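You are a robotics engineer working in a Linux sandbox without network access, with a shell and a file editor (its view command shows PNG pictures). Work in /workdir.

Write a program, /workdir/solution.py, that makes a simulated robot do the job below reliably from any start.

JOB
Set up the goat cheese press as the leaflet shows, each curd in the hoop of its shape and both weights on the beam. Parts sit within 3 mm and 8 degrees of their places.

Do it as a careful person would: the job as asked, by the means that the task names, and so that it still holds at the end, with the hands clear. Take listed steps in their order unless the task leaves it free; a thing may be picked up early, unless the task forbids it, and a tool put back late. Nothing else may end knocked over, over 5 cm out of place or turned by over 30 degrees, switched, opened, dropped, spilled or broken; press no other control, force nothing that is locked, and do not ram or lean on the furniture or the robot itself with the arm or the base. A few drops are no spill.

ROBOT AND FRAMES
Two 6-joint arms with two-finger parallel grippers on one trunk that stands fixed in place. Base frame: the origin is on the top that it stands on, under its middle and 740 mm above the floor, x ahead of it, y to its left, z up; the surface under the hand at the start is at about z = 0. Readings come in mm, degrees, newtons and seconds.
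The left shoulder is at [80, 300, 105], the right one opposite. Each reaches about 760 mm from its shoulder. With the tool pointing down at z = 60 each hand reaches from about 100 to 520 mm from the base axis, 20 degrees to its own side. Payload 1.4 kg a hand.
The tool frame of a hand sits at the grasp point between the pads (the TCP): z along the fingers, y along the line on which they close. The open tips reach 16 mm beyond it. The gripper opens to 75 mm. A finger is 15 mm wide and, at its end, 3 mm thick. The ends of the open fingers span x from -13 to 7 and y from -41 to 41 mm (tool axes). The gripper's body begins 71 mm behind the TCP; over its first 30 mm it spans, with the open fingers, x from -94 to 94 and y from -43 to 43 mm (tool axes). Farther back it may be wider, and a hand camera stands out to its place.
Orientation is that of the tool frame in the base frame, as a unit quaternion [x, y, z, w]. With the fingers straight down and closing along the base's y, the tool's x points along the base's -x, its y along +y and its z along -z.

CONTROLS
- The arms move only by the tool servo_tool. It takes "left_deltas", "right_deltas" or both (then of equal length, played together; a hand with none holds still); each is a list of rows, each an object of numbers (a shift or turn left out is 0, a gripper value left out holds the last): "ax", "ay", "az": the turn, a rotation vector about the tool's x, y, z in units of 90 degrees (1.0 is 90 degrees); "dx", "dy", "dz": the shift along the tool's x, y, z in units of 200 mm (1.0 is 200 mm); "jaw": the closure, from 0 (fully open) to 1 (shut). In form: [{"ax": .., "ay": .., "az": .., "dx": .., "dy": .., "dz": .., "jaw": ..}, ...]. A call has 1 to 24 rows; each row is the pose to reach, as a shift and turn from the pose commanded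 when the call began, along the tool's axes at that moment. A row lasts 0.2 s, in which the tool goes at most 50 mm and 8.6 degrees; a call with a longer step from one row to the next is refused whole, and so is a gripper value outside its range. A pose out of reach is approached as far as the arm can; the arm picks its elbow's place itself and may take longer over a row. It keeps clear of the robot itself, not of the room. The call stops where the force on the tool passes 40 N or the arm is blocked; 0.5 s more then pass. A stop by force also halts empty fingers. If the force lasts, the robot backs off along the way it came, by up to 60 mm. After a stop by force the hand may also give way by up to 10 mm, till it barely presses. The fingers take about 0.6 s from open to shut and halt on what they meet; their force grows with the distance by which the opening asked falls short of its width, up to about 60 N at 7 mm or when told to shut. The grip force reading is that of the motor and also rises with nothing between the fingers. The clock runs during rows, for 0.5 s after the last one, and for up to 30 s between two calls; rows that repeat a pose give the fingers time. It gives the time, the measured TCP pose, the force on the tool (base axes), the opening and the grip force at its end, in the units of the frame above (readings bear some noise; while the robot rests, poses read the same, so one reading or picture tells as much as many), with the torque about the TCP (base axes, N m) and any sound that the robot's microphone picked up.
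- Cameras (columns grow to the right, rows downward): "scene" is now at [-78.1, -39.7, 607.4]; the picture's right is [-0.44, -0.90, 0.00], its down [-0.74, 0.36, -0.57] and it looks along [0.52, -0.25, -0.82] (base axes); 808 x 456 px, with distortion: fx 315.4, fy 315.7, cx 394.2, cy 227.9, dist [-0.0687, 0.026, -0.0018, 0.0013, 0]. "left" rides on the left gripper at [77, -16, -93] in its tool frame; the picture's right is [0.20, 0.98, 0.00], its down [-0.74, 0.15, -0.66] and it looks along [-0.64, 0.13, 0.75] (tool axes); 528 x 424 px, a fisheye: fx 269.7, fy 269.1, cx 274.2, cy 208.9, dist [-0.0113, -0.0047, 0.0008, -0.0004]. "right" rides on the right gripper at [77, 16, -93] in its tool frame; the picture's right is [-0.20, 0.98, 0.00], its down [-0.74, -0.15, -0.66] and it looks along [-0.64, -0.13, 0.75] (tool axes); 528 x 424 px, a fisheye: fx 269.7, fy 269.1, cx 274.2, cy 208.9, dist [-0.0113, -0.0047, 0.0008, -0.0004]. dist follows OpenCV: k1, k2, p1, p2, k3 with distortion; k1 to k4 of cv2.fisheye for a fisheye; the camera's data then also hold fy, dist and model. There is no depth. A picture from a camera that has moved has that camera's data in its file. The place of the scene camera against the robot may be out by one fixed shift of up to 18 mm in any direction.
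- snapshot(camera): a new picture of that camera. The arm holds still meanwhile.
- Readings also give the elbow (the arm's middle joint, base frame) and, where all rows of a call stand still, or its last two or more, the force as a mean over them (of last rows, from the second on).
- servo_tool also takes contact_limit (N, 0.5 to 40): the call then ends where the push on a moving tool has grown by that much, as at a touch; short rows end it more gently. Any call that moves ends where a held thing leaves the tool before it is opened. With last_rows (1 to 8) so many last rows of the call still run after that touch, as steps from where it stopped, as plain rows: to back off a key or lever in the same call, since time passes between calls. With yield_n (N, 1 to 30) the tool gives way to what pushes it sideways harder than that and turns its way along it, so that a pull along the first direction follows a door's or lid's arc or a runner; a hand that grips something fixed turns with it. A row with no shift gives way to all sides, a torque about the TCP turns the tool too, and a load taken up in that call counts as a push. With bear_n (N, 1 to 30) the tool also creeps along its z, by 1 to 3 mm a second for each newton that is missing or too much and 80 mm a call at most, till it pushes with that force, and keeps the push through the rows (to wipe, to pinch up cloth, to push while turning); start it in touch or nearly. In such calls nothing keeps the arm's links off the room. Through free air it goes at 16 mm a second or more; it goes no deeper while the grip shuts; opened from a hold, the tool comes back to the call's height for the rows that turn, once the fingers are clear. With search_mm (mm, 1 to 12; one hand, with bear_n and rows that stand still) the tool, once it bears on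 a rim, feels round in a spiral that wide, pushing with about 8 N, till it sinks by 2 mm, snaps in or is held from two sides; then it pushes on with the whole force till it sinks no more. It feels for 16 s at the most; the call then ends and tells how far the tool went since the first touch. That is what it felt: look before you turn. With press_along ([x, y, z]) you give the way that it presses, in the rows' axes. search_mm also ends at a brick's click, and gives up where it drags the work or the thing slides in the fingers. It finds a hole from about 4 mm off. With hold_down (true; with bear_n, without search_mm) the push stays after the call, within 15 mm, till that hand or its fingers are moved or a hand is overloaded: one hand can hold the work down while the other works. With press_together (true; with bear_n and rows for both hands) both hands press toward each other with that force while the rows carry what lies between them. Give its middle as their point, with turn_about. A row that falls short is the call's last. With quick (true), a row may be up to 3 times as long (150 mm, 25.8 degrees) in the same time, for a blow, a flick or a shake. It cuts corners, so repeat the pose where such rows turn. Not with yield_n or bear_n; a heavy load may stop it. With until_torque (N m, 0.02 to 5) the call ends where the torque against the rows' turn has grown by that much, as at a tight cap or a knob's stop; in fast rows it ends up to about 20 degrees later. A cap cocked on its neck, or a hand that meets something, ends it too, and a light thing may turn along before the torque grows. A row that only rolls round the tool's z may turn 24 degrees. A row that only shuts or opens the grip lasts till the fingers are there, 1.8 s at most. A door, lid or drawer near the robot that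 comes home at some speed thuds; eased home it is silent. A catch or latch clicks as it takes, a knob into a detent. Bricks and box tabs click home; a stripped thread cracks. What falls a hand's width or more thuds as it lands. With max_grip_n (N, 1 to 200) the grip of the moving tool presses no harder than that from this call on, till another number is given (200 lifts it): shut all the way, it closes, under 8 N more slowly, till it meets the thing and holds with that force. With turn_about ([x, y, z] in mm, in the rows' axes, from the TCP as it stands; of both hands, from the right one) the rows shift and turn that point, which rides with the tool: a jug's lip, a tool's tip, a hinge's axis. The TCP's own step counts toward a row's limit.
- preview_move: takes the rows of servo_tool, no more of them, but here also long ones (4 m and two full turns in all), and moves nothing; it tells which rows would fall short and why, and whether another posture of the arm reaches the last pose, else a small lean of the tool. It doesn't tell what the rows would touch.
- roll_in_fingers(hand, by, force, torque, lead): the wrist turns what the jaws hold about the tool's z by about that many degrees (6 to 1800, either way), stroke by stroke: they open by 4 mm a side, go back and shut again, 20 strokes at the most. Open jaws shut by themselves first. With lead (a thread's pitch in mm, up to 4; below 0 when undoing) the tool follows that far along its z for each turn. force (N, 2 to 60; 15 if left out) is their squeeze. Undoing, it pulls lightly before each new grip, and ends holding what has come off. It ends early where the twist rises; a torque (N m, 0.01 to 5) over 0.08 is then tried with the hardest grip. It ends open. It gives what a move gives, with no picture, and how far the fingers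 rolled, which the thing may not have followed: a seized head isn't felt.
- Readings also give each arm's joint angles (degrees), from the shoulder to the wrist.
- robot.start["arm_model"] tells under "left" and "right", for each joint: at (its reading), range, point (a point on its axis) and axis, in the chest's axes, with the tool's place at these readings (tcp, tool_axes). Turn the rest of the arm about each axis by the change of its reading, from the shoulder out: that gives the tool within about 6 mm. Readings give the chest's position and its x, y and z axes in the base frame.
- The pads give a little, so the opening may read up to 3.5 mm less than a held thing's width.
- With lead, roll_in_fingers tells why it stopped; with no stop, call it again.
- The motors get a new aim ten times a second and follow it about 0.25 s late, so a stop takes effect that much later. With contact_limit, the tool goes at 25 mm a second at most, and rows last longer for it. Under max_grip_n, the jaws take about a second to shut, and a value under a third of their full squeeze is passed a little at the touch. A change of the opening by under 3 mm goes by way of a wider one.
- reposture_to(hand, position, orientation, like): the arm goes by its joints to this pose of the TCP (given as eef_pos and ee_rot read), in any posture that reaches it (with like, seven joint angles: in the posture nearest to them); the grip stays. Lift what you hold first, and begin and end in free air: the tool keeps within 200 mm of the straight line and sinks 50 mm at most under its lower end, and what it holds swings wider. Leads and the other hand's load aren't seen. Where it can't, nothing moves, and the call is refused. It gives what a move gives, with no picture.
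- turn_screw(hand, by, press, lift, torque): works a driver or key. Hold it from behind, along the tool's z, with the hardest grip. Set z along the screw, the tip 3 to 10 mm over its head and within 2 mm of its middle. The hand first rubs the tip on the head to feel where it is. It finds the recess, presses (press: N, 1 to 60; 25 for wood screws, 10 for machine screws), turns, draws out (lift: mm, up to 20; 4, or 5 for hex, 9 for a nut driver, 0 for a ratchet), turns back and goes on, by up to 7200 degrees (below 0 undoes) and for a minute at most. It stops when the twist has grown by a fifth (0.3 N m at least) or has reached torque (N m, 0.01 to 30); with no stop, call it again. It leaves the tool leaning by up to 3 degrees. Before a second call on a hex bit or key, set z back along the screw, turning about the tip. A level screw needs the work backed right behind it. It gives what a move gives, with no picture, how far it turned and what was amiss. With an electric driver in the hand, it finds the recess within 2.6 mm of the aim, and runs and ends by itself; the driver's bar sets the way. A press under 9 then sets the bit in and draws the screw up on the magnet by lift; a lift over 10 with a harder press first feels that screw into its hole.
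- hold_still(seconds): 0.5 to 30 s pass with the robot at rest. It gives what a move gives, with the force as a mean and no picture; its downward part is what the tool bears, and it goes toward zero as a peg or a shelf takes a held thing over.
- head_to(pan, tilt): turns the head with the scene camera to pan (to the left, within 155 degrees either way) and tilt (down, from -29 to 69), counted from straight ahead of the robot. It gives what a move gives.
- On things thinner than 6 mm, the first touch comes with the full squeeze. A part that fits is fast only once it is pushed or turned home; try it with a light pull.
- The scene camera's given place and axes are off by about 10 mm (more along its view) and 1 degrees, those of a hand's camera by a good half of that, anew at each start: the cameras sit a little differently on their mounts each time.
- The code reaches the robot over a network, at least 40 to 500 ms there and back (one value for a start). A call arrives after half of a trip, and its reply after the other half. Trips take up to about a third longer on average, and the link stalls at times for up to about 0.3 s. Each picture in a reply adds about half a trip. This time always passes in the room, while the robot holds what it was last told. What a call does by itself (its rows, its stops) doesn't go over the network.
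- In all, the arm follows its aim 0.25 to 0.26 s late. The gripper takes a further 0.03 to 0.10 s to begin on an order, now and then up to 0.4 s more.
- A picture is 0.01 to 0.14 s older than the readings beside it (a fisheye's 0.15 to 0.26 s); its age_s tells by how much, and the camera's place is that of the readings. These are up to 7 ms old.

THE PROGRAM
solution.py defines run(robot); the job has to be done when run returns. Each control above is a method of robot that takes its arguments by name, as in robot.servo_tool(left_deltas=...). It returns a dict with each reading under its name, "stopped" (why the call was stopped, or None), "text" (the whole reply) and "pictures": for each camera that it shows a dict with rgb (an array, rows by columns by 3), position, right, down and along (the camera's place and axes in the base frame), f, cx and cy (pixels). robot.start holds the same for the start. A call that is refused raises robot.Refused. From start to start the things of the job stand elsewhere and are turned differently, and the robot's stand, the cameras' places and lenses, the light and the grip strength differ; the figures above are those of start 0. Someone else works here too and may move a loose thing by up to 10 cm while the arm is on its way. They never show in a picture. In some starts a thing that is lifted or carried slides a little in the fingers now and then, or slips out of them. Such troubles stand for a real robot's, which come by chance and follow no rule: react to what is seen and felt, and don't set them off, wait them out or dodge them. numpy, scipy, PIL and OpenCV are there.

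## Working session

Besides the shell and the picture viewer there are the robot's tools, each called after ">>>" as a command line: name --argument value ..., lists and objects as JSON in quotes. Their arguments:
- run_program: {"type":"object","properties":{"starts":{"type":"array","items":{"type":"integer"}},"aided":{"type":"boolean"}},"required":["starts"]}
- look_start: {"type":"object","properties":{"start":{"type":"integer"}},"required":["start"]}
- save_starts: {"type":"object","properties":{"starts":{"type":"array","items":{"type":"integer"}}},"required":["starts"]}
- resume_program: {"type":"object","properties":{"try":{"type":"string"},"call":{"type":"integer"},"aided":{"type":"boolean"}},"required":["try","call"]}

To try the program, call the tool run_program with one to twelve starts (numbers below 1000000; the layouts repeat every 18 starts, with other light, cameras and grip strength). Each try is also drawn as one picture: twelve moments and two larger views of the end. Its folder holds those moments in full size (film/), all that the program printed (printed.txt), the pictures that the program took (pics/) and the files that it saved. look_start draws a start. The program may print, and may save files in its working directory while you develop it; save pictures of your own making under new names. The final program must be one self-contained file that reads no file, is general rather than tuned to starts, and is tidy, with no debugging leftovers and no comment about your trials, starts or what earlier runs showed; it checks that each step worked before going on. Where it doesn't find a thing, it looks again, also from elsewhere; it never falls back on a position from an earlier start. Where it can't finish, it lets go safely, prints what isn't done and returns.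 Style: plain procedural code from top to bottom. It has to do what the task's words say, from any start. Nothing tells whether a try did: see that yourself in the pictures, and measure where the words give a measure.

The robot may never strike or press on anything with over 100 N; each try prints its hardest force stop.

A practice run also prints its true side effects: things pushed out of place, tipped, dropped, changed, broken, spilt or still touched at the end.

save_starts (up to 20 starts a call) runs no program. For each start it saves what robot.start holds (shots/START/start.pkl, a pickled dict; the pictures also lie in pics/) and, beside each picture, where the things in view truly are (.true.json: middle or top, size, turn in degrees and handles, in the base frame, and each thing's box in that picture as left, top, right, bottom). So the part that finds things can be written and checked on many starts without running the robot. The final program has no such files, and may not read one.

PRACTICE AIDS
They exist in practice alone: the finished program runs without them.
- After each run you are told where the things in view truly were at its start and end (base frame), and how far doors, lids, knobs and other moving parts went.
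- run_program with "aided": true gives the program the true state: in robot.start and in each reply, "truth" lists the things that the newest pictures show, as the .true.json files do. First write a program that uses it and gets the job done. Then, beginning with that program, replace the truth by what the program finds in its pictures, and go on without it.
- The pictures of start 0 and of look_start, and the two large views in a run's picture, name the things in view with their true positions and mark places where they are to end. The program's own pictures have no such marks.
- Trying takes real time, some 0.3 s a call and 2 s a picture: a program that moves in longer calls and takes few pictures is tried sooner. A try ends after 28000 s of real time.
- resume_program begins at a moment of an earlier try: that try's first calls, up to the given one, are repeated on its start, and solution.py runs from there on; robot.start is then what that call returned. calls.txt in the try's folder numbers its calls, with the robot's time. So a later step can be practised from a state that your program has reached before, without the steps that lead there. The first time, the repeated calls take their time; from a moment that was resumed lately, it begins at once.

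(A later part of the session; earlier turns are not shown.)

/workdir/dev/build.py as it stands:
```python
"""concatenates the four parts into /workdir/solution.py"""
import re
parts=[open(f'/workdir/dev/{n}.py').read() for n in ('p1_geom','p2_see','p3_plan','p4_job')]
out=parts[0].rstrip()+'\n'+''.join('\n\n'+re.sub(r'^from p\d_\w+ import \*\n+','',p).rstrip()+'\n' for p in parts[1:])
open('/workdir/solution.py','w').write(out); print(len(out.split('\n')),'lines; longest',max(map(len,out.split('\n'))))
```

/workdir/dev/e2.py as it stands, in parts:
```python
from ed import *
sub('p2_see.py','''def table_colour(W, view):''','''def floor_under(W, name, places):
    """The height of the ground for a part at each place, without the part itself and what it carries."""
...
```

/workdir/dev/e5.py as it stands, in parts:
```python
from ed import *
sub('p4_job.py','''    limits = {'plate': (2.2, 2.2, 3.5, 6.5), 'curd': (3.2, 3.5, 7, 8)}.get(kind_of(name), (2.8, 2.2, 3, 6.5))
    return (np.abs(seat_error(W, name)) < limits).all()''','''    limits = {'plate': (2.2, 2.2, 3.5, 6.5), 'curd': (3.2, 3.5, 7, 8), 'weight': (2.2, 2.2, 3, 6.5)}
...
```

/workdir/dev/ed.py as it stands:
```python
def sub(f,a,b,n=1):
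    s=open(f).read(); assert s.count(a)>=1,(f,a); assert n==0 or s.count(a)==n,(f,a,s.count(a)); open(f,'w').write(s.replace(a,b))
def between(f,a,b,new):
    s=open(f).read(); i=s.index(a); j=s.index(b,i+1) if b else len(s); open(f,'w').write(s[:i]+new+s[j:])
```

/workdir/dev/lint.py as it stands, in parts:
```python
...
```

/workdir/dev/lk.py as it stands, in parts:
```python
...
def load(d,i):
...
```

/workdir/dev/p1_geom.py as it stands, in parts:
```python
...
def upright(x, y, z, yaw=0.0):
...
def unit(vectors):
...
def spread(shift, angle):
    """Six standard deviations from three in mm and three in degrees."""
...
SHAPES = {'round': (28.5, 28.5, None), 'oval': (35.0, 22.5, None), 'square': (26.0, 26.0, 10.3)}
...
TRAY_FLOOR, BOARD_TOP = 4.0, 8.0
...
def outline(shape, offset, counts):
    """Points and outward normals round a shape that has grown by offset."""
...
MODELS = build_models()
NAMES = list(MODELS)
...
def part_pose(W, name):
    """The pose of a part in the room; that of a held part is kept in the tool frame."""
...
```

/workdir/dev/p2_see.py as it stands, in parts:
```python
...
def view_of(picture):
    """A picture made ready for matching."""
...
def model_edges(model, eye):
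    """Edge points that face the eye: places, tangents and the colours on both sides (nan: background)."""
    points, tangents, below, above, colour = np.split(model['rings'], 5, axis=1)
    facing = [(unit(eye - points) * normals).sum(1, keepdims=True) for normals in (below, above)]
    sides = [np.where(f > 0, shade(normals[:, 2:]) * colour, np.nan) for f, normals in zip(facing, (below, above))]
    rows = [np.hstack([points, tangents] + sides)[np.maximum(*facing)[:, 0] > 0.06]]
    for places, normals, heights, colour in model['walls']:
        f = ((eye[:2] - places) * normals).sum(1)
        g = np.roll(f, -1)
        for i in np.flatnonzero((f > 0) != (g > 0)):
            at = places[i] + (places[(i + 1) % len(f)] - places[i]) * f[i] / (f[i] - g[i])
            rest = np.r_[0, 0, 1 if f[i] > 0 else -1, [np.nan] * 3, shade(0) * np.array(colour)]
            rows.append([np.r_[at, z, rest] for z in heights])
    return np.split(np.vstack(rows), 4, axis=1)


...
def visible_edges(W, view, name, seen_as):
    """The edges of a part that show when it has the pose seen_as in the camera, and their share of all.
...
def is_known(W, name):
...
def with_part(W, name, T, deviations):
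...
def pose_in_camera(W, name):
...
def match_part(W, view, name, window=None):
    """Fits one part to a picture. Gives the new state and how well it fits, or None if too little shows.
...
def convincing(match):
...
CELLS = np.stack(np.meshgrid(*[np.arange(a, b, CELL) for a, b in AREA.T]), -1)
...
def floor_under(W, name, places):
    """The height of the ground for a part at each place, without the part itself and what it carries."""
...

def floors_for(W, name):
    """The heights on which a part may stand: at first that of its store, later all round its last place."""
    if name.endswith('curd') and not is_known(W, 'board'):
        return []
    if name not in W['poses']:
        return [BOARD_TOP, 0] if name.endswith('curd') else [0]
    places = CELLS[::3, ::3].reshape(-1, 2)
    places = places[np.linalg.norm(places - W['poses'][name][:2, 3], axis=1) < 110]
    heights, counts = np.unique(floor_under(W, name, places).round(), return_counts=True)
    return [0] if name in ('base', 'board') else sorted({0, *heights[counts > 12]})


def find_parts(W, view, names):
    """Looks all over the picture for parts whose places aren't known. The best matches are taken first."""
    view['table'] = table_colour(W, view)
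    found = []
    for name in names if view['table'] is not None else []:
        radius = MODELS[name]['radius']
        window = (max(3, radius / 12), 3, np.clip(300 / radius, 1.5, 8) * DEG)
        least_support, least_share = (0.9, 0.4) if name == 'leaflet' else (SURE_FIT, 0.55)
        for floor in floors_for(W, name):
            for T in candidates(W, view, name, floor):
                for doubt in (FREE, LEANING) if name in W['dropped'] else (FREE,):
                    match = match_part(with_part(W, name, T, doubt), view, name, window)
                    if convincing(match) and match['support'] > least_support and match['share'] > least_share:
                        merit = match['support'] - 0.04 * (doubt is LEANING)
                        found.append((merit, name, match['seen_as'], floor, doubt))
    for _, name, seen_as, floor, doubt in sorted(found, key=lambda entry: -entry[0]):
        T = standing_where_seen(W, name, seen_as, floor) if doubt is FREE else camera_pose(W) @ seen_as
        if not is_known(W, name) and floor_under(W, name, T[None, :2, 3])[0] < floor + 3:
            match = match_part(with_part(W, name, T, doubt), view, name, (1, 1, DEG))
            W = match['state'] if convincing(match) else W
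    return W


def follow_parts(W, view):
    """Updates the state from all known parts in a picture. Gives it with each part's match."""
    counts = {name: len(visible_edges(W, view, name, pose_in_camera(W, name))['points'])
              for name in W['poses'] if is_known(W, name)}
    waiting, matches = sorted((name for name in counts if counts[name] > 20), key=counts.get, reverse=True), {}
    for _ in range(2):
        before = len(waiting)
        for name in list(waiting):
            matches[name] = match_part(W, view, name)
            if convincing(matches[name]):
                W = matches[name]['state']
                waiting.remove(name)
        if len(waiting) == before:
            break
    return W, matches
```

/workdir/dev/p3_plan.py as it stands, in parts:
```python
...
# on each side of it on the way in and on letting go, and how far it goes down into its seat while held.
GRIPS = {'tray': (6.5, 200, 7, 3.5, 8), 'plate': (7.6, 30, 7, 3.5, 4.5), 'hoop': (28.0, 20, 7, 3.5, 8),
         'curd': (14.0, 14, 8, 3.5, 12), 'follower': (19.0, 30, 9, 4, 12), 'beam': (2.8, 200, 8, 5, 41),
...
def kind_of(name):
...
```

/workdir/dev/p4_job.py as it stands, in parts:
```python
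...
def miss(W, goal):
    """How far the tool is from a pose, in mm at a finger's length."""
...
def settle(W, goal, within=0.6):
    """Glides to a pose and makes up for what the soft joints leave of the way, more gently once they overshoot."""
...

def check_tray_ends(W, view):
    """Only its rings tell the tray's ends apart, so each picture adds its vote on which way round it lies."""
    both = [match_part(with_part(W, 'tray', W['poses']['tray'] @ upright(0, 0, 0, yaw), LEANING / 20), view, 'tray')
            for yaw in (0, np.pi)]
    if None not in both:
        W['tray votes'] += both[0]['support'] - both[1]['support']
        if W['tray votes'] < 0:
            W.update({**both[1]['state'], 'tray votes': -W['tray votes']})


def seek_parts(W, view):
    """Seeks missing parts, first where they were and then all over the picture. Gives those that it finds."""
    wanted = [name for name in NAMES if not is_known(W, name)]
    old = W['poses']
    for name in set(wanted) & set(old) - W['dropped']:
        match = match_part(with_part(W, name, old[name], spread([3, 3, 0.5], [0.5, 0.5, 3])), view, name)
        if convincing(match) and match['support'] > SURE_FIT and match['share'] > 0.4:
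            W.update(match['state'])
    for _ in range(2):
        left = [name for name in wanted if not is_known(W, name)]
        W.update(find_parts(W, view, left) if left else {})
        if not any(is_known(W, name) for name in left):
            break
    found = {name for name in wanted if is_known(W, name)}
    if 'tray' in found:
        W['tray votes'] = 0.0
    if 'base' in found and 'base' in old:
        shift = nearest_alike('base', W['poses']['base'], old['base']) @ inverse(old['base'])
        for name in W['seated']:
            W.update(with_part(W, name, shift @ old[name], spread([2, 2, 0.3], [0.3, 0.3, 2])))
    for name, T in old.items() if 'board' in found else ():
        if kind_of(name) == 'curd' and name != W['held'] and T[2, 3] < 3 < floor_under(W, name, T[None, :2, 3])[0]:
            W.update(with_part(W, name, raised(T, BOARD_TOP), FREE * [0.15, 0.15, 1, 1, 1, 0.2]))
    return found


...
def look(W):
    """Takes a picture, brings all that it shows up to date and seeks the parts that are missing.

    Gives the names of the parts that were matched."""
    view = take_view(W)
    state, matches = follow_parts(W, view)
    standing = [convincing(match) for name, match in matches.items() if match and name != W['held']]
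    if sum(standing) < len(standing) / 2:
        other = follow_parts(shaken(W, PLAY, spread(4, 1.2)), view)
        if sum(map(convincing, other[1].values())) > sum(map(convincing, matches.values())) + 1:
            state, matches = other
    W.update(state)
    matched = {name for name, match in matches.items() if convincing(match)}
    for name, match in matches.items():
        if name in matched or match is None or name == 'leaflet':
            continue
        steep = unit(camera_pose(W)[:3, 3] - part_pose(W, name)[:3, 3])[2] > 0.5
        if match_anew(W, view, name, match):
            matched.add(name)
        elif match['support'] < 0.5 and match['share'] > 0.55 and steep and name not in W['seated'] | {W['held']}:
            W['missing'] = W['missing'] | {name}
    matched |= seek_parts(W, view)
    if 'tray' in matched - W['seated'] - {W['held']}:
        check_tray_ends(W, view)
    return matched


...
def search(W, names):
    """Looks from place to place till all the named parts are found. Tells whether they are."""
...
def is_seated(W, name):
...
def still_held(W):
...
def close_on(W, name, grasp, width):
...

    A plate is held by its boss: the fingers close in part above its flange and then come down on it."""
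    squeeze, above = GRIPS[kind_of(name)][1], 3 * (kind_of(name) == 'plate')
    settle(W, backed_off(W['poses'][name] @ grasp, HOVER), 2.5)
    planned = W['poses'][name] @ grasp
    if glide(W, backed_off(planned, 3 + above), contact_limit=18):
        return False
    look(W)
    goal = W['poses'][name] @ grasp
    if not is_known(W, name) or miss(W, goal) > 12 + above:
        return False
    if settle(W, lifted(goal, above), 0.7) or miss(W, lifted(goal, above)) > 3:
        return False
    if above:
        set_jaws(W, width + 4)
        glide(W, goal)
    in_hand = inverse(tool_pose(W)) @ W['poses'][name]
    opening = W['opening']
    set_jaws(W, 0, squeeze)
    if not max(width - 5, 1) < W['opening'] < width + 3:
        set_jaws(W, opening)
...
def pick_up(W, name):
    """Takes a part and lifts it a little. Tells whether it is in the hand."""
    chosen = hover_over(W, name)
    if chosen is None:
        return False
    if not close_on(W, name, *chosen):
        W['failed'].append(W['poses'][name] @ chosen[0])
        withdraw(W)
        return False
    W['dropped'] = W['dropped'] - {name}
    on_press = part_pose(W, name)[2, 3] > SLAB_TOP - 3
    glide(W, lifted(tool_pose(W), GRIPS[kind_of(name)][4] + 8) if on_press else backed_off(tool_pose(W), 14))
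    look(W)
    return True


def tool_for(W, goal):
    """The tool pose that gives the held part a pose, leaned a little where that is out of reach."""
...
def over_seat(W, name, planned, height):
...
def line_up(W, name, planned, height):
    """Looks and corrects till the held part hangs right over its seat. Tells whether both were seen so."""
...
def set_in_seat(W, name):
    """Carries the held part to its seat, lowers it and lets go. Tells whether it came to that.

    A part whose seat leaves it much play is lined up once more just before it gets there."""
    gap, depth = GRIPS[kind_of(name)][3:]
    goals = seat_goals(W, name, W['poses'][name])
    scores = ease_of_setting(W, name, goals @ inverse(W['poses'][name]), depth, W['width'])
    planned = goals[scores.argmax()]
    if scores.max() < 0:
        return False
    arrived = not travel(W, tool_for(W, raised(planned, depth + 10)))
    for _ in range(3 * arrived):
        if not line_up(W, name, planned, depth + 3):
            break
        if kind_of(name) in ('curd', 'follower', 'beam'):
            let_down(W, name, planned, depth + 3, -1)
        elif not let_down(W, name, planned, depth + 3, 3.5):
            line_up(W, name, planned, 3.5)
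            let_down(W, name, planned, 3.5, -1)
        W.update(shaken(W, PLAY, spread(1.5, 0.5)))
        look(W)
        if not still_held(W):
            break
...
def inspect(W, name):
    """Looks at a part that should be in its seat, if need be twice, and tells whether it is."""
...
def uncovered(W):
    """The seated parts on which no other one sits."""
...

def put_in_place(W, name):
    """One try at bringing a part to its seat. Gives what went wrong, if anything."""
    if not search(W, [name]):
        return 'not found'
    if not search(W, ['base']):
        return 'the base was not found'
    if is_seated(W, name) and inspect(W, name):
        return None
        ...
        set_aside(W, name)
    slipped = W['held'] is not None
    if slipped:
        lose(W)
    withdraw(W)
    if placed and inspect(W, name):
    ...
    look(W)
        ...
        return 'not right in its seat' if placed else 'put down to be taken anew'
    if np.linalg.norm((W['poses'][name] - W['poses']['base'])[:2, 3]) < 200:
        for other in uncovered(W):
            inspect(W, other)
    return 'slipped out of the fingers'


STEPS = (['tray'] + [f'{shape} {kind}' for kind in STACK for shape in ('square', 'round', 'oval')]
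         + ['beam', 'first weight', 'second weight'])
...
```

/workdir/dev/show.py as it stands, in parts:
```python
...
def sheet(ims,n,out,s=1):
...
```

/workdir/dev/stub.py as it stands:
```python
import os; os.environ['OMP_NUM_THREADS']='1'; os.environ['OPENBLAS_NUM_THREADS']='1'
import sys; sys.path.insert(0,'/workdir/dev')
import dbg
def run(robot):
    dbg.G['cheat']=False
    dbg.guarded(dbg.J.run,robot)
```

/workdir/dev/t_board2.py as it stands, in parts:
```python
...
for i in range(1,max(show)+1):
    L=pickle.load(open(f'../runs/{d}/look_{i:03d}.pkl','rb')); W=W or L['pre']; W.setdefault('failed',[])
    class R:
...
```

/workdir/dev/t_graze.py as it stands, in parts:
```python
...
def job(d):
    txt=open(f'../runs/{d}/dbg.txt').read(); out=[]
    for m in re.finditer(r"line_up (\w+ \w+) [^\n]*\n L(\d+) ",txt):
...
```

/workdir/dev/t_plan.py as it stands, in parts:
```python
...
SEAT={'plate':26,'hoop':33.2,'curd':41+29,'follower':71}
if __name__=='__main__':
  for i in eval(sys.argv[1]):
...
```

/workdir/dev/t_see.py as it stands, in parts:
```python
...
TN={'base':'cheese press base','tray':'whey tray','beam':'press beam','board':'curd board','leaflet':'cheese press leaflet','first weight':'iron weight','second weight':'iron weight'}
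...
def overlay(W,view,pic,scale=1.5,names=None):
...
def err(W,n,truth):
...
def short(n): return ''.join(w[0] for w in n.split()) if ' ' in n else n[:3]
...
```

```bash
cd /workdir/dev; mkdir -p ../old3/src022; cp p?_*.py ../old3/src022/; cat > e9.py <<'E'
from ed import *
# 2
sub('p3_plan.py',"'plate': (7.6, 30, 7, 3.5, 4.5)","'plate': (7.6, 30, 7, 6.5, 4.5)")
# 5
sub('p2_see.py','''    """Edge points that face the eye: places, tangents and the colours on both sides (nan: background)."""
''','''    """Edge points that face the eye: places, tangents and the colours on both sides (nan: background).

    A black part that is seen from the side shows nothing but its outline."""
''')
sub('p2_see.py','''    rows = [np.hstack([points, tangents] + sides)[np.maximum(*facing)[:, 0] > 0.06]]
''','''    dull = (np.minimum(*facing)[:, 0] > 0) & (unit(eye - points)[:, 2] < 0.3) & (model['shade'] == 'black')
    rows = [np.hstack([points, tangents] + sides)[(np.maximum(*facing)[:, 0] > 0.06) & ~dull]]
''')
# 4
sub('p2_see.py','''    """Updates the state from all known parts in a picture. Gives it with each part's match."""
    counts = {name: len(visible_edges(W, view, name, pose_in_camera(W, name))['points'])
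              for name in W['poses'] if is_known(W, name)}
''','''    """Updates the state from all known parts in a picture. Gives it with each part's match.

    Under the beam too little shows of the tray to go by."""
    covered = ['tray'] if 'beam' in W['seated'] | {W['held']} else []
    counts = {name: len(visible_edges(W, view, name, pose_in_camera(W, name))['points'])
              for name in W['poses'] if is_known(W, name) and name not in covered}
''')
sub('p4_job.py','''        if name in matched or match is None or name == 'leaflet':
            continue
''','''        if name in matched or match is None or name == 'leaflet' or (match['share'] < 0.3 and name != W['held']):
            continue
''')
# 1
sub('p4_job.py','''def seek_parts(W, view):
''','''def match_as(W, view, name, other):
    """The best match of a part when it is taken for another one of its kind, or None."""
    without, doubt = {**W, 'missing': W['missing'] | {name}}, spread([3, 3, 0.2], [0.1, 0.1, 7])
    matches = [match_part(with_part(without, other, W['poses'][name] @ upright(0, 0, 0, yaw), doubt), view, other)
               for yaw in np.arange(0, max(MODELS[other]['symmetry'], DEG), 30 * DEG)]
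    return max(filter(None, matches), key=lambda match: match['support'], default=None)


def lead_of(votes, name):
    return votes[name] - max(votes[other] for other in votes if other != name)


def check_shape(W, view, name):
    """Parts of one kind look much alike, so pictures add their votes on which one a part is till that is clear."""
    votes = W['shape votes'].setdefault(name, {f'{shape} {kind_of(name)}': 0.0 for shape in SHAPES})
    if lead_of(votes, name) > 0.35:
        return
    matches = {other: match_as(W, view, name, other) for other in votes}
    if None in matches.values() or matches[name]['share'] < 0.3:
        return
    for other in votes:
        votes[other] += matches[other]['support']
    winner = max(votes, key=votes.get)
    if winner != name and winner not in W['seated'] and lead_of(votes, winner) > 0.2 and convincing(matches[winner]):
        vacated = {name: W['poses'][winner]} if is_known(W, winner) else {}
        W.update(matches[winner]['state'])
        W['poses'] = {**{other: T for other, T in W['poses'].items() if other != name}, **vacated}
        W['shape votes'][winner] = W['shape votes'].pop(name)


def seek_parts(W, view):
''')
sub('p4_job.py','''    if 'tray' in found:
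        W['tray votes'] = 0.0
''','''    W['shape votes'] = {name: votes for name, votes in W['shape votes'].items() if name not in found}
    if 'tray' in found:
        W['tray votes'] = 0.0
''')
sub('p4_job.py','''        check_tray_ends(W, view)
    return matched
''','''        check_tray_ends(W, view)
    for name in sorted(matched - W['seated']):
        if name.split()[0] in SHAPES and is_known(W, name) and not W['held']:
            check_shape(W, view, name)
    return matched - W['missing']
''')
sub('p4_job.py','''    W['tray votes'] = 0.0
    W['given mount']''','''    W['tray votes'], W['shape votes'] = 0.0, {}
    W['given mount']''')
sub('p4_job.py','''    look(W)
    goal = W['poses'][name] @ grasp
    if not is_known(W, name) or miss(W, goal) > 12 + above:
        return False
''','''    look(W)
    if not is_known(W, name) or miss(W, W['poses'][name] @ grasp) > 12 + above:
        return False
    goal = W['poses'][name] @ grasp
''')
sub('p4_job.py',"W['failed'].append(W['poses'][name] @ chosen[0])","W['failed'].append(W['origin'] @ chosen[0])")
sub('p4_job.py',"    if is_seated(W, name) and inspect(W, name):","    if is_known(W, name) and is_seated(W, name) and inspect(W, name):")
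sub('p4_job.py','''    slipped = W['held'] is not None
    if slipped:
''','''    slipped = W['held'] is not None
    over_press = slipped and np.linalg.norm((part_pose(W, name) - W['poses']['base'])[:2, 3]) < 200
    if slipped:
''')
sub('p4_job.py','''    if np.linalg.norm((W['poses'][name] - W['poses']['base'])[:2, 3]) < 200:
        for other in uncovered(W):
            inspect(W, other)
''','''    for other in uncovered(W) if over_press else ():
        inspect(W, other)
''')
# 3
sub('p4_job.py','''            line_up(W, name, planned, 3.5)
            let_down''','''            look(W)
            goal = tool_for(W, over_seat(W, name, planned, 3.5))
            if still_held(W) and 0.6 < miss(W, goal) < 2.5:
                settle(W, goal, 0.4)
            let_down''')
sub('p4_job.py',"A part whose seat leaves it much play is lined up once more just before it gets there.","A part whose seat leaves it much play is set right once more just before it gets there.")
E
python3 e9.py && python3 - <<'E'
import numpy as np
DEG=np.pi/180
for s in (0,np.pi,np.pi/2): print(np.degrees(np.arange(0,max(s,DEG),30*DEG)))
E
```

```text
[0.]
[  0.  30.  60.  90. 120. 150.]
[ 0. 30. 60.]
```

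```bash
cd /workdir/dev; export OMP_NUM_THREADS=1; python3 - <<'E'
from ed import *
sub('p4_job.py','''    over_press = slipped and np.linalg.norm((part_pose(W, name) - W['poses']['base'])[:2, 3]) < 200
''','')
sub('p4_job.py','''    for other in uncovered(W) if over_press else ():
        inspect(W, other)
''','''    if not is_known(W, name) or np.linalg.norm((W['poses'][name] - W['poses']['base'])[:2, 3]) < 200:
        for other in uncovered(W):
            inspect(W, other)
''')
E
cat > t_shape.py <<'E'
"""replays the opening search + first looks with shape votes"""
from t_plan import *
import p4_job as J,multiprocessing as mp
_cs=J.check_shape
def job(d):
    txt=open(d+'/dbg.txt').read(); n=txt[:txt.index('put_in_place')].count(' L'); W=None; truth={}; ev=[]; cost=[0]
    def cs(W,view,name):
        t=time.process_time(); _cs(W,view,name); cost[0]+=time.process_time()-t
        if not is_known(W,name): ev.append((i,short(name)))
    J.check_shape=cs
    for i in range(1,n+1):
        L=pickle.load(open(f'{d}/look_{i:03d}.pkl','rb')); W=W or L['pre']; W.setdefault('failed',[]); W.setdefault('shape votes',{})
        class R:
            def snapshot(s,camera): return {'pictures':{'right':L['pic']}}
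        W['robot']=R(); J.look(W); truth.update({(t['name'],tuple(t['centre'])):t for t in L['truth']})
        if all(is_known(W,k) for k in NAMES): break
    es={k:err(W,k,list(truth.values())) for k in W['poses'] if k not in('leaflet','board')}; es={k:e for k,e in es.items() if e is not None}
    A=np.array([[[1,0,-W['poses'][k][1,3]],[0,1,W['poses'][k][0,3]]] for k in es]).reshape(-1,3); b=np.array([e[:2] for e in es.values()]).ravel(); x=np.linalg.lstsq(A,b,rcond=None)[0]; r=np.hypot(*(b-A@x).reshape(-1,2).T)
    low={short(k):round(J.lead_of(v,k),2) for k,v in W['shape votes'].items() if J.lead_of(v,k)<0.2}
    return f"{d[8:]} {i}/{n} unknown {[k for k in NAMES if not is_known(W,k)]} worst {short(list(es)[r.argmax()])} {r.max():.1f} relabel {ev} low {low} cost {cost[0]:.1f}s"
if __name__=='__main__':
    with mp.Pool(2) as p:
        for s in p.imap(job,[d for a in sys.argv[1:] for d in sorted(glob.glob(a))]): print(s,flush=True)
E
time python3 t_shape.py '../runs/022_start*'
```

```text
022_start100 7/7 unknown [] worst sf 1.5 relabel [] low {} cost 8.2s
022_start101 5/5 unknown [] worst sc 1.4 relabel [] low {'sc': np.float64(0.17)} cost 5.5s
022_start102 10/10 unknown [] worst sw 472.2 relabel [] low {} cost 7.1s
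022_start103 6/12 unknown [] worst rh 2.0 relabel [(3, 'of')] low {} cost 7.7s
022_start104 7/7 unknown [] worst sc 3.3 relabel [] low {} cost 7.1s
022_start105 6/6 unknown [] worst sc 1.5 relabel [] low {} cost 7.8s
022_start106 6/6 unknown [] worst oh 1.8 relabel [] low {} cost 6.6s
022_start107 6/6 unknown [] worst sc 2.0 relabel [] low {'sc': np.float64(0.09)} cost 6.9s
022_start108 6/6 unknown [] worst oh 2.1 relabel [] low {} cost 6.3s
022_start109 7/7 unknown [] worst sf 1.2 relabel [] low {} cost 7.9s
022_start110 5/5 unknown [] worst oh 1.4 relabel [] low {'rc': np.float64(0.2), 'rh': np.float64(0.13), 'sc': np.float64(0.17)} cost 5.1s
022_start111 6/6 unknown ['oval curd'] worst oc 221.6 relabel [] low {} cost 6.1s
real	3m55.792s
user	6m44.297s
sys	0m3.003s
```

```bash
cd /workdir; grep " L[0-9]" runs/022_start111/dbg.txt | head -9 | cut -c1-260; echo;  grep " L[0-9]" runs/022_start102/dbg.txt | head -12 | cut -c1-260; cd dev; grep -n "def err" -A12 t_see.py
```

```text
 L1  new sh,fw,tra,lea,bea  play [0.0 0.0 -0.0] tool [363.8 -302.7 222.6]
 L2 tra88/2 lea!88/31 bea100/1 fw97/0 new rf,oh,sw,sp  play [0.0 0.1 0.0] tool [265.3 -100.7 200.9]
 L3 tra91/1 rf100/1 oh95/2 sw97/1 bea100/1 lea100/21 sp100/1 fw98/5 new rp,bas,sf  play [-0.2 -0.1 -0.1] tool [162.6 -119.3 197.8]
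 L4 tra91/1 bas96/5 oh90/2 rf100/2 sf100/1 sw98/1 rp100/1 sp96/0 lea90/17 bea100/3   play [-0.2 0.4 -0.3] tool [246.3 -228.7 195.1]
 L5 bea100/2 bas96/3 fw98/3 sh81/1 new rc,of,boa,sc,rh  play [-0.2 0.2 0.1] tool [244.9 -371.1 194.1]
 L6 bas91/1 rh86/1 rc91/0 bea97/0 of95/1 boa91/1 sh83/3 sc93/1 fw98/1 new oc,op  play [0.1 0.1 0.1] tool [161.3 -486.2 195.8]
 L7 tra89/5 bas92/2 oh78/3 sp100/0 rf100/1   play [0.3 -0.6 0.1] tool [404.6 -125.1 60.1]
 L8 tra85/4 bas91/0 sp100/0 oh+48/1   play [-0.6 0.0 0.1] tool [401.5 -126.5 26.3]
 L9 tra93/2 bas92/2 sp100/1 rf100/1 oh!65/1   play [-0.5 -0.5 0.2] tool [403.8 -127.0 33.4]

 L1  new tra,sp,fw,sh,bea,sw  play [-0.0 -0.0 -0.0] tool [358.2 -300.5 214.5]
 L2 tra93/2 bea99/1 sw98/0 fw99/1 sp100/0 new sf,lea,rf,oh  play [0.0 0.0 -0.2] tool [267.2 -105.4 205.0]
 L3 tra96/1 bea99/0 oh91/1 sf98/1 rf100/0 fw97/1 sw99/1 sp100/0 lea100/1 new bas  play [-0.1 -0.2 -0.1] tool [161.7 -116.5 196.1]
 L4 tra93/1 bas96/2 sf100/1 rf100/0 bea98/1 sp100/0 lea100/2 oh91/0   play [-0.2 0.1 -0.0] tool [246.0 -232.1 193.4]
 L5 bea99/2 bas97/2 sh78/1 sw98/0 new boa,rh,of,op  play [0.3 0.1 0.2] tool [250.6 -366.7 194.1]
 L6 bas91/1 bea99/0 rh91/1 of100/1 boa88/2 sh89/1 sw98/0 op100/0 new oc,rc  play [-0.2 0.1 0.4] tool [161.8 -487.7 194.6]
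 L7 bea99/2 sh97/1 rh97/1 oc90/1 of95/0 boa90/2 rc93/0 sw98/1 op100/1 new sc  play [-0.2 -0.6 -0.1] tool [280.4 -546.3 206.2]
 L8 bea97/2 tra95/1 oc92/1 of99/0 sw96/1 sh97/1 boa100/3 lea100/1   play [0.2 -0.1 -0.1] tool [415.9 -430.2 205.7]
 L9 tra92/0 bea99/0 sw98/0 fw98/0 sp100/1 bas100/0 lea100/1   play [-0.1 -0.1 -0.0] tool [369.0 -82.4 200.9]
 L10 bas91/1 tra87/0 bea99/0 oh89/1 rf99/1 sf92/1 sw98/1 fw98/0 sh75/2 sp100/0 lea100/0 new rp  play [-0.1 -0.3 -0.1] tool [164.8 -18.0 206.1]
 L11 tra85/6 rf100/1 oh85/2 sp100/0 bas100/3   play [-0.7 -0.5 -0.2] tool [422.1 -95.1 60.2]
 L12 tra90/1 rf100/1 sp100/0 oh94/1 bas100/6   play [-0.3 -0.5 -0.0] tool [421.8 -98.4 26.6]
15:def err(W,n,truth):
16-    ts=[t for t in truth if t['name']==TN[n]]
17-    if not ts: return None
18-    T=part_pose(W,n); c=T[:3,3]+T[:3,2]*MODELS[n]['height']/2; t=min(ts,key=lambda t:np.hypot(*(c[:2]-t['centre'][:2]))); sy=MODELS[n]['symmetry']
19-    return np.r_[c-t['centre'],wrap(yaw_of(T)-t['yaw']*DEG,sy)/DEG if sy else 0]
20-def fresh(s):
21-    W=dict(arm=read_arm(s),cal=CAL_MEAN.copy(),load=0.,play=np.zeros(6),reading=read_pose(s),opening=s['right_opening'],poses={},held=None,missing=set(),dropped=set(),failed=[],seated=set())
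22-    W['given mount']=W['mount']=inverse(W['reading'])@view_of(s['pictures']['right'])['given']
23-    d=np.zeros(STATE_SIZE); d[CAL]=CAL_SPREAD; d[PLAY]=PLAY_SPREAD; W['cov']=np.diag(d**2); return W
24-
25-def short(n): return ''.join(w[0] for w in n.split()) if ' ' in n else n[:3]
26-if __name__=='__main__':
27-  for i in eval(sys.argv[1]):
```

```bash
cd /workdir/dev; export OMP_NUM_THREADS=1; cat > t_x.py <<'E'
from t_plan import *
import p4_job as J
for d,n,watch in (('022_start111',6,'oval curd'),('022_start102',10,'second weight')):
    W=None
    for i in range(1,n+1):
        L=pickle.load(open(f'../runs/{d}/look_{i:03d}.pkl','rb')); W=W or L['pre']; W.setdefault('failed',[]); W.setdefault('shape votes',{})
        class R:
            def snapshot(s,camera): return {'pictures':{'right':L['pic']}}
        W['robot']=R(); m=J.look(W)
        print(d,i,sorted(map(short,m)),W['missing'],W['poses'].get(watch,np.eye(4))[:3,3].round(),'orig',L['post']['poses'].get(watch,np.eye(4))[:3,3].round(),[np.round(t['centre']) for t in L['truth'] if t['name']==TN[watch]])
E
python3 t_x.py
```

```text
022_start111 1 ['bea', 'fw', 'lea', 'sh', 'tra'] set() [0. 0. 0.] orig [0. 0. 0.] [array([ 389., -722.,   23.])]
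022_start111 2 ['bea', 'fw', 'oh', 'rf', 'sp', 'sw', 'tra'] set() [0. 0. 0.] orig [0. 0. 0.] [array([ 389., -722.,   23.])]
022_start111 3 ['bas', 'bea', 'fw', 'lea', 'oh', 'rf', 'rp', 'sf', 'sp', 'sw', 'tra'] set() [0. 0. 0.] orig [0. 0. 0.] [array([ 389., -722.,   23.])]
022_start111 4 ['bas', 'bea', 'lea', 'oh', 'rf', 'rp', 'sf', 'sp', 'sw', 'tra'] set() [0. 0. 0.] orig [0. 0. 0.] [array([ 389., -722.,   23.])]
022_start111 5 ['bas', 'bea', 'boa', 'fw', 'oc', 'of', 'rc', 'sc', 'sh'] set() [ 173. -603.   -0.] orig [0. 0. 0.] [array([ 389., -722.,   23.])]
022_start111 6 ['bas', 'bea', 'boa', 'fw', 'of', 'op', 'rc', 'rh', 'sc', 'sh'] {'oval curd'} [ 173. -602.   -0.] orig [ 397. -722.    8.] [array([ 389., -722.,   23.])]
022_start102 1 ['bea', 'fw', 'sh', 'sp', 'sw', 'tra'] set() [ 546. -423.   -0.] orig [ 546. -423.   -0.] [array([461.,  77.,  16.])]
022_start102 2 ['bea', 'fw', 'lea', 'oh', 'rf', 'sf', 'sp', 'sw', 'tra'] set() [ 535. -429.   -0.] orig [ 535. -429.   -0.] [array([461.,  77.,  16.])]
022_start102 3 ['bas', 'bea', 'fw', 'lea', 'oh', 'rf', 'sf', 'sp', 'sw', 'tra'] set() [ 536. -428.   -0.] orig [ 536. -431.   -0.] [array([461.,  77.,  16.])]
022_start102 4 ['bas', 'bea', 'lea', 'oh', 'rf', 'sf', 'sp', 'tra'] set() [ 537. -427.   -0.] orig [ 537. -430.   -0.] [array([461.,  77.,  16.])]
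022_start102 5 ['bas', 'bea', 'boa', 'of', 'op', 'rh', 'sh', 'sw'] set() [ 538. -427.   -0.] orig [ 539. -430.   -0.] [array([461.,  77.,  16.])]
022_start102 6 ['bas', 'bea', 'boa', 'oc', 'of', 'op', 'rc', 'rh', 'sh', 'sw'] set() [ 539. -427.   -0.] orig [ 542. -431.   -0.] [array([461.,  77.,  16.])]
022_start102 7 ['bea', 'boa', 'oc', 'of', 'op', 'rc', 'rh', 'sc', 'sh', 'sw'] set() [ 541. -426.   -0.] orig [ 542. -430.   -0.] [array([461.,  77.,  16.])]
022_start102 8 ['bea', 'boa', 'lea', 'oc', 'of', 'sh', 'sw', 'tra'] set() [ 540. -426.   -0.] orig [ 541. -429.   -0.] [array([461.,  77.,  16.])]
022_start102 9 ['bas', 'bea', 'fw', 'lea', 'sp', 'sw', 'tra'] set() [ 540. -426.   -0.] orig [ 541. -430.   -0.] [array([461.,  77.,  16.])]
022_start102 10 ['bas', 'bea', 'fw', 'lea', 'oh', 'rf', 'rp', 'sf', 'sh', 'sp', 'sw', 'tra'] set() [ 540. -426.   -0.] orig [ 541. -429.   -0.] [array([461.,  77.,  16.])]
```

```bash
cd /workdir/dev; export OMP_NUM_THREADS=1; cat > t_x.py <<'E'
from lk import *
import p4_job as J,p2_see as S
d='022_start111';W=None
_mp=S.match_part
def mp_(W,view,name,window=None):
    m=_mp(W,view,name,window)
    if i==5 and m and window is not None and name in('oval curd','round hoop'): print(name,window[0],W['poses'][name][:3,3].round(),round(m['support'],2),round(m['surprise'],1),round(m['share'],2),m['count'])
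    return m
S.match_part=mp_
ims=[]
for i in range(1,7):
    L=load(d,i); W=W or L['pre']; W.setdefault('shape votes',{})
    class R:
        def snapshot(s,camera): return {'pictures':{'right':L['pic']}}
    W['robot']=R(); m=J.look(W)
    if i>=5: ims.append(overlay(W,view_of(L['pic']),L['pic'],1.7,names=[n for n in W['poses'] if is_known(W,n)])); print(W['shape votes'].get('oval curd'))
sheet(ims,2,'a')
E
python3 t_x.py
```

```text
round hoop 3 [ 185. -562.    0.] 0.7 0.3 1.0 137
round hoop 3 [ 185. -562.    0.] 0.7 0.3 1.0 137
oval curd 3 [ 310. -735.    8.] 0.57 6.4 0.92 108
oval curd 3 [ 225. -750.    8.] 0.59 0.8 0.7 84
oval curd 3 [ 175. -602.    0.] 0.77 6.2 1.0 118
oval curd 1 [ 173. -602.    0.] 0.76 5.1 1.0 115
{'round curd': np.float64(0.4873121988171607), 'oval curd': np.float64(0.7641490974068004), 'square curd': np.float64(0.4856268582331067)}
{'round curd': np.float64(0.4873121988171607), 'oval curd': np.float64(0.7641490974068004), 'square curd': np.float64(0.4856268582331067)}
```

View /workdir/v/a.png

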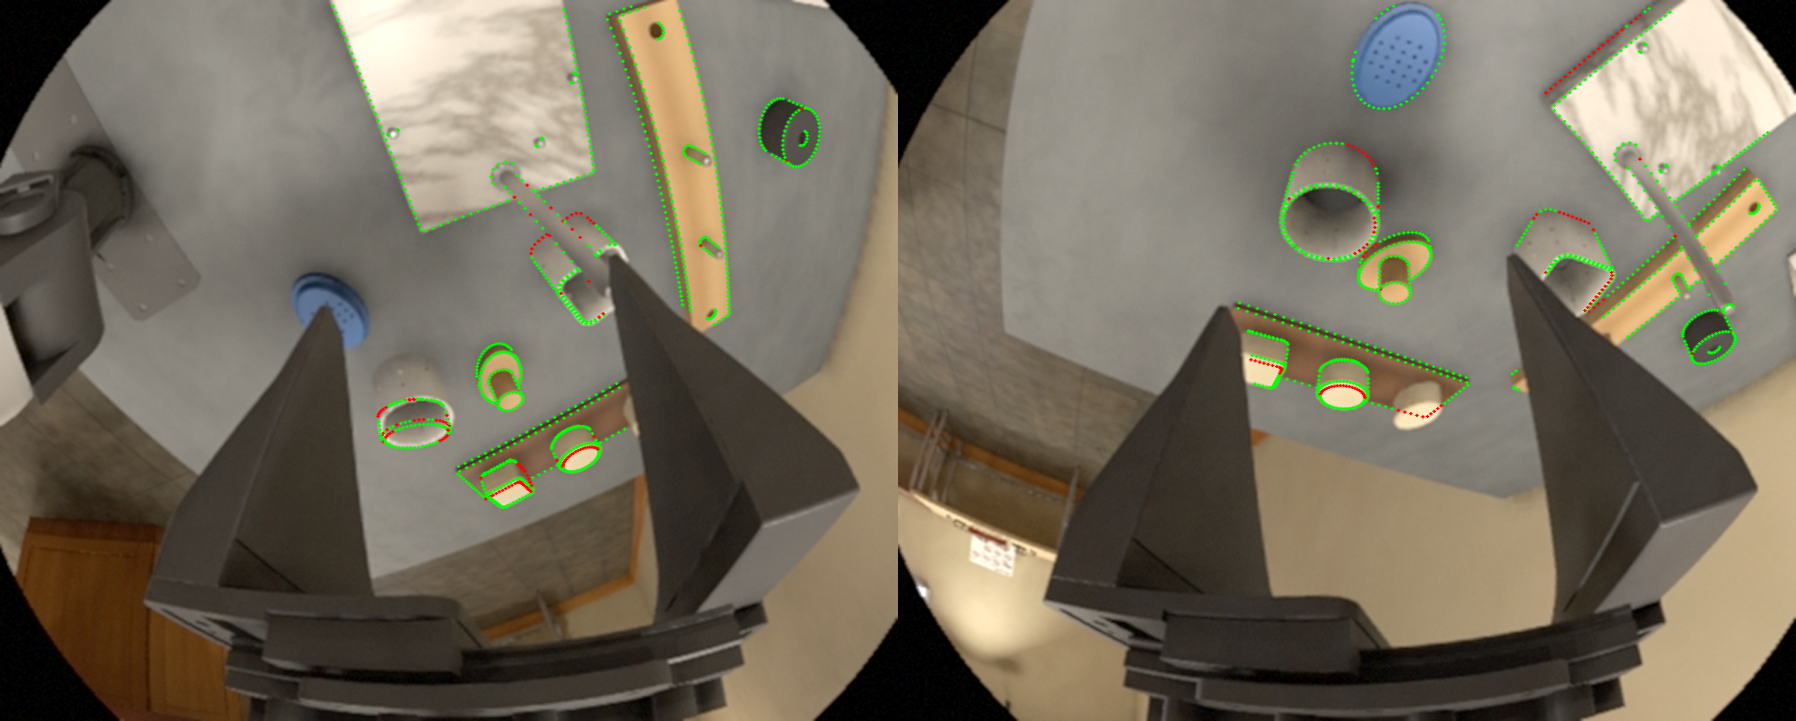

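```bash
cd /workdir/dev; export OMP_NUM_THREADS=1; python3 - <<'E'
from ed import *
between('p2_see.py','def floors_for','def find_parts','''def floors_for(W, name):
    """The heights on which a part may stand: those of its store and all round its last place."""
    if name.endswith('curd') and not is_known(W, 'board'):
        return []
    store = [BOARD_TOP, 0] if name.endswith('curd') else [0]
    if name not in W['poses'] or name in ('base', 'board'):
        return store
    places = CELLS[::3, ::3].reshape(-1, 2)
    places = places[np.linalg.norm(places - W['poses'][name][:2, 3], axis=1) < 110]
    heights, counts = np.unique(floor_under(W, name, places).round(), return_counts=True)
    return sorted({*store, *heights[counts > 12]})


''')
sub('p4_job.py','''    if not search(W, [name]):
        return 'not found'
''','''    if not search(W, [name]):
        # It may have been taken for another part, so all loose ones have to be found anew.
        W['missing'] = W['missing'] | (set(STEPS) - W['seated'])
        return 'not found'
''')
E
python3 t_shape.py '../runs/022_start111' '../runs/022_start103'; grep -n "def search" -A16 p4_job.py
```

```text
022_start111 6/6 unknown [] worst oh 2.0 relabel [] low {} cost 7.0s
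022_start103 6/12 unknown [] worst rh 2.0 relabel [(3, 'of')] low {} cost 7.6s
241:def search(W, names):
242-    """Looks from place to place till all the named parts are found. Tells whether they are."""
243-    places = LOOKOUTS
244-    if len(names) == 1 and names[0] in W['poses']:
245-        places = sorted(places, key=lambda place: np.linalg.norm(
246-            carry(lookout(W, place), np.array([[-60, 0, 160]]))[0, :2] - W['poses'][names[0]][:2, 3]))
247-    for place in places:
248-        if all(is_known(W, name) for name in names):
249-            break
250-        if not travel(W, lookout(W, place)):
251-            look(W)
252-    return all(is_known(W, name) for name in names)
253-
254-
255-def start_up(robot):
256-    """Parks the left arm, finds how the camera sits on the right hand and raises that hand."""
257-    start = robot.start
```

```bash
cd /workdir/dev; export OMP_NUM_THREADS=1; timeout 570 python3 t_shape.py '../runs/021_start*' '../runs/018_start*' | sed 's/np.float64//g'
```

```text
021_start88 6/6 unknown [] worst oh 1.7 relabel [] low {} cost 5.6s
021_start89 7/7 unknown [] worst sc 2.4 relabel [] low {} cost 6.7s
021_start90 6/6 unknown [] worst sc 3.9 relabel [] low {} cost 6.3s
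021_start91 6/6 unknown [] worst rh 1.8 relabel [] low {} cost 5.7s
021_start92 5/5 unknown [] worst rh 1.9 relabel [] low {'rc': (0.16), 'rh': (0.15), 'sc': (0.16)} cost 5.2s
021_start93 6/6 unknown [] worst oh 1.8 relabel [] low {} cost 5.8s
021_start94 6/6 unknown [] worst sw 1.6 relabel [] low {} cost 7.4s
021_start95 6/6 unknown [] worst fw 502.6 relabel [] low {} cost 7.7s
021_start96 6/6 unknown [] worst oh 1.6 relabel [] low {} cost 7.5s
021_start97 6/6 unknown [] worst rc 2.1 relabel [] low {} cost 6.6s
021_start98 6/6 unknown [] worst rh 2.3 relabel [] low {} cost 6.6s
021_start99 7/7 unknown [] worst sw 481.9 relabel [] low {} cost 8.9s
018_start52 6/6 unknown [] worst oh 1.6 relabel [] low {} cost 7.8s
018_start53 7/7 unknown [] worst sc 2.1 relabel [] low {} cost 6.6s
018_start54 7/7 unknown [] worst oh 1.9 relabel [] low {} cost 5.8s
018_start55 6/8 unknown [] worst rh 1.5 relabel [] low {'rc': (0.12)} cost 7.3s
018_start56 6/6 unknown [] worst oh 1.4 relabel [] low {} cost 7.1s
018_start57 6/6 unknown [] worst sc 2.3 relabel [] low {} cost 7.6s
018_start58 6/6 unknown [] worst rh 1.1 relabel [] low {} cost 7.2s
018_start59 6/6 unknown [] worst fw 502.6 relabel [] low {} cost 5.3s
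018_start60 6/6 unknown [] worst oh 1.6 relabel [] low {} cost 6.9s
018_start61 7/7 unknown [] worst bea 0.9 relabel [] low {} cost 8.1s
018_start62 10/10 unknown [] worst rh 1.2 relabel [] low {} cost 8.5s
018_start63 7/7 unknown [] worst sw 482.0 relabel [] low {} cost 8.8s
```

```bash
cd /workdir/dev; export OMP_NUM_THREADS=1; python3 build.py; python3 lint.py | grep -v once; cp ../solution.py ../old3/solution_023.py; cp stub.py ../solution.py
```

```text
1894 lines; longest 120
unused global run
```

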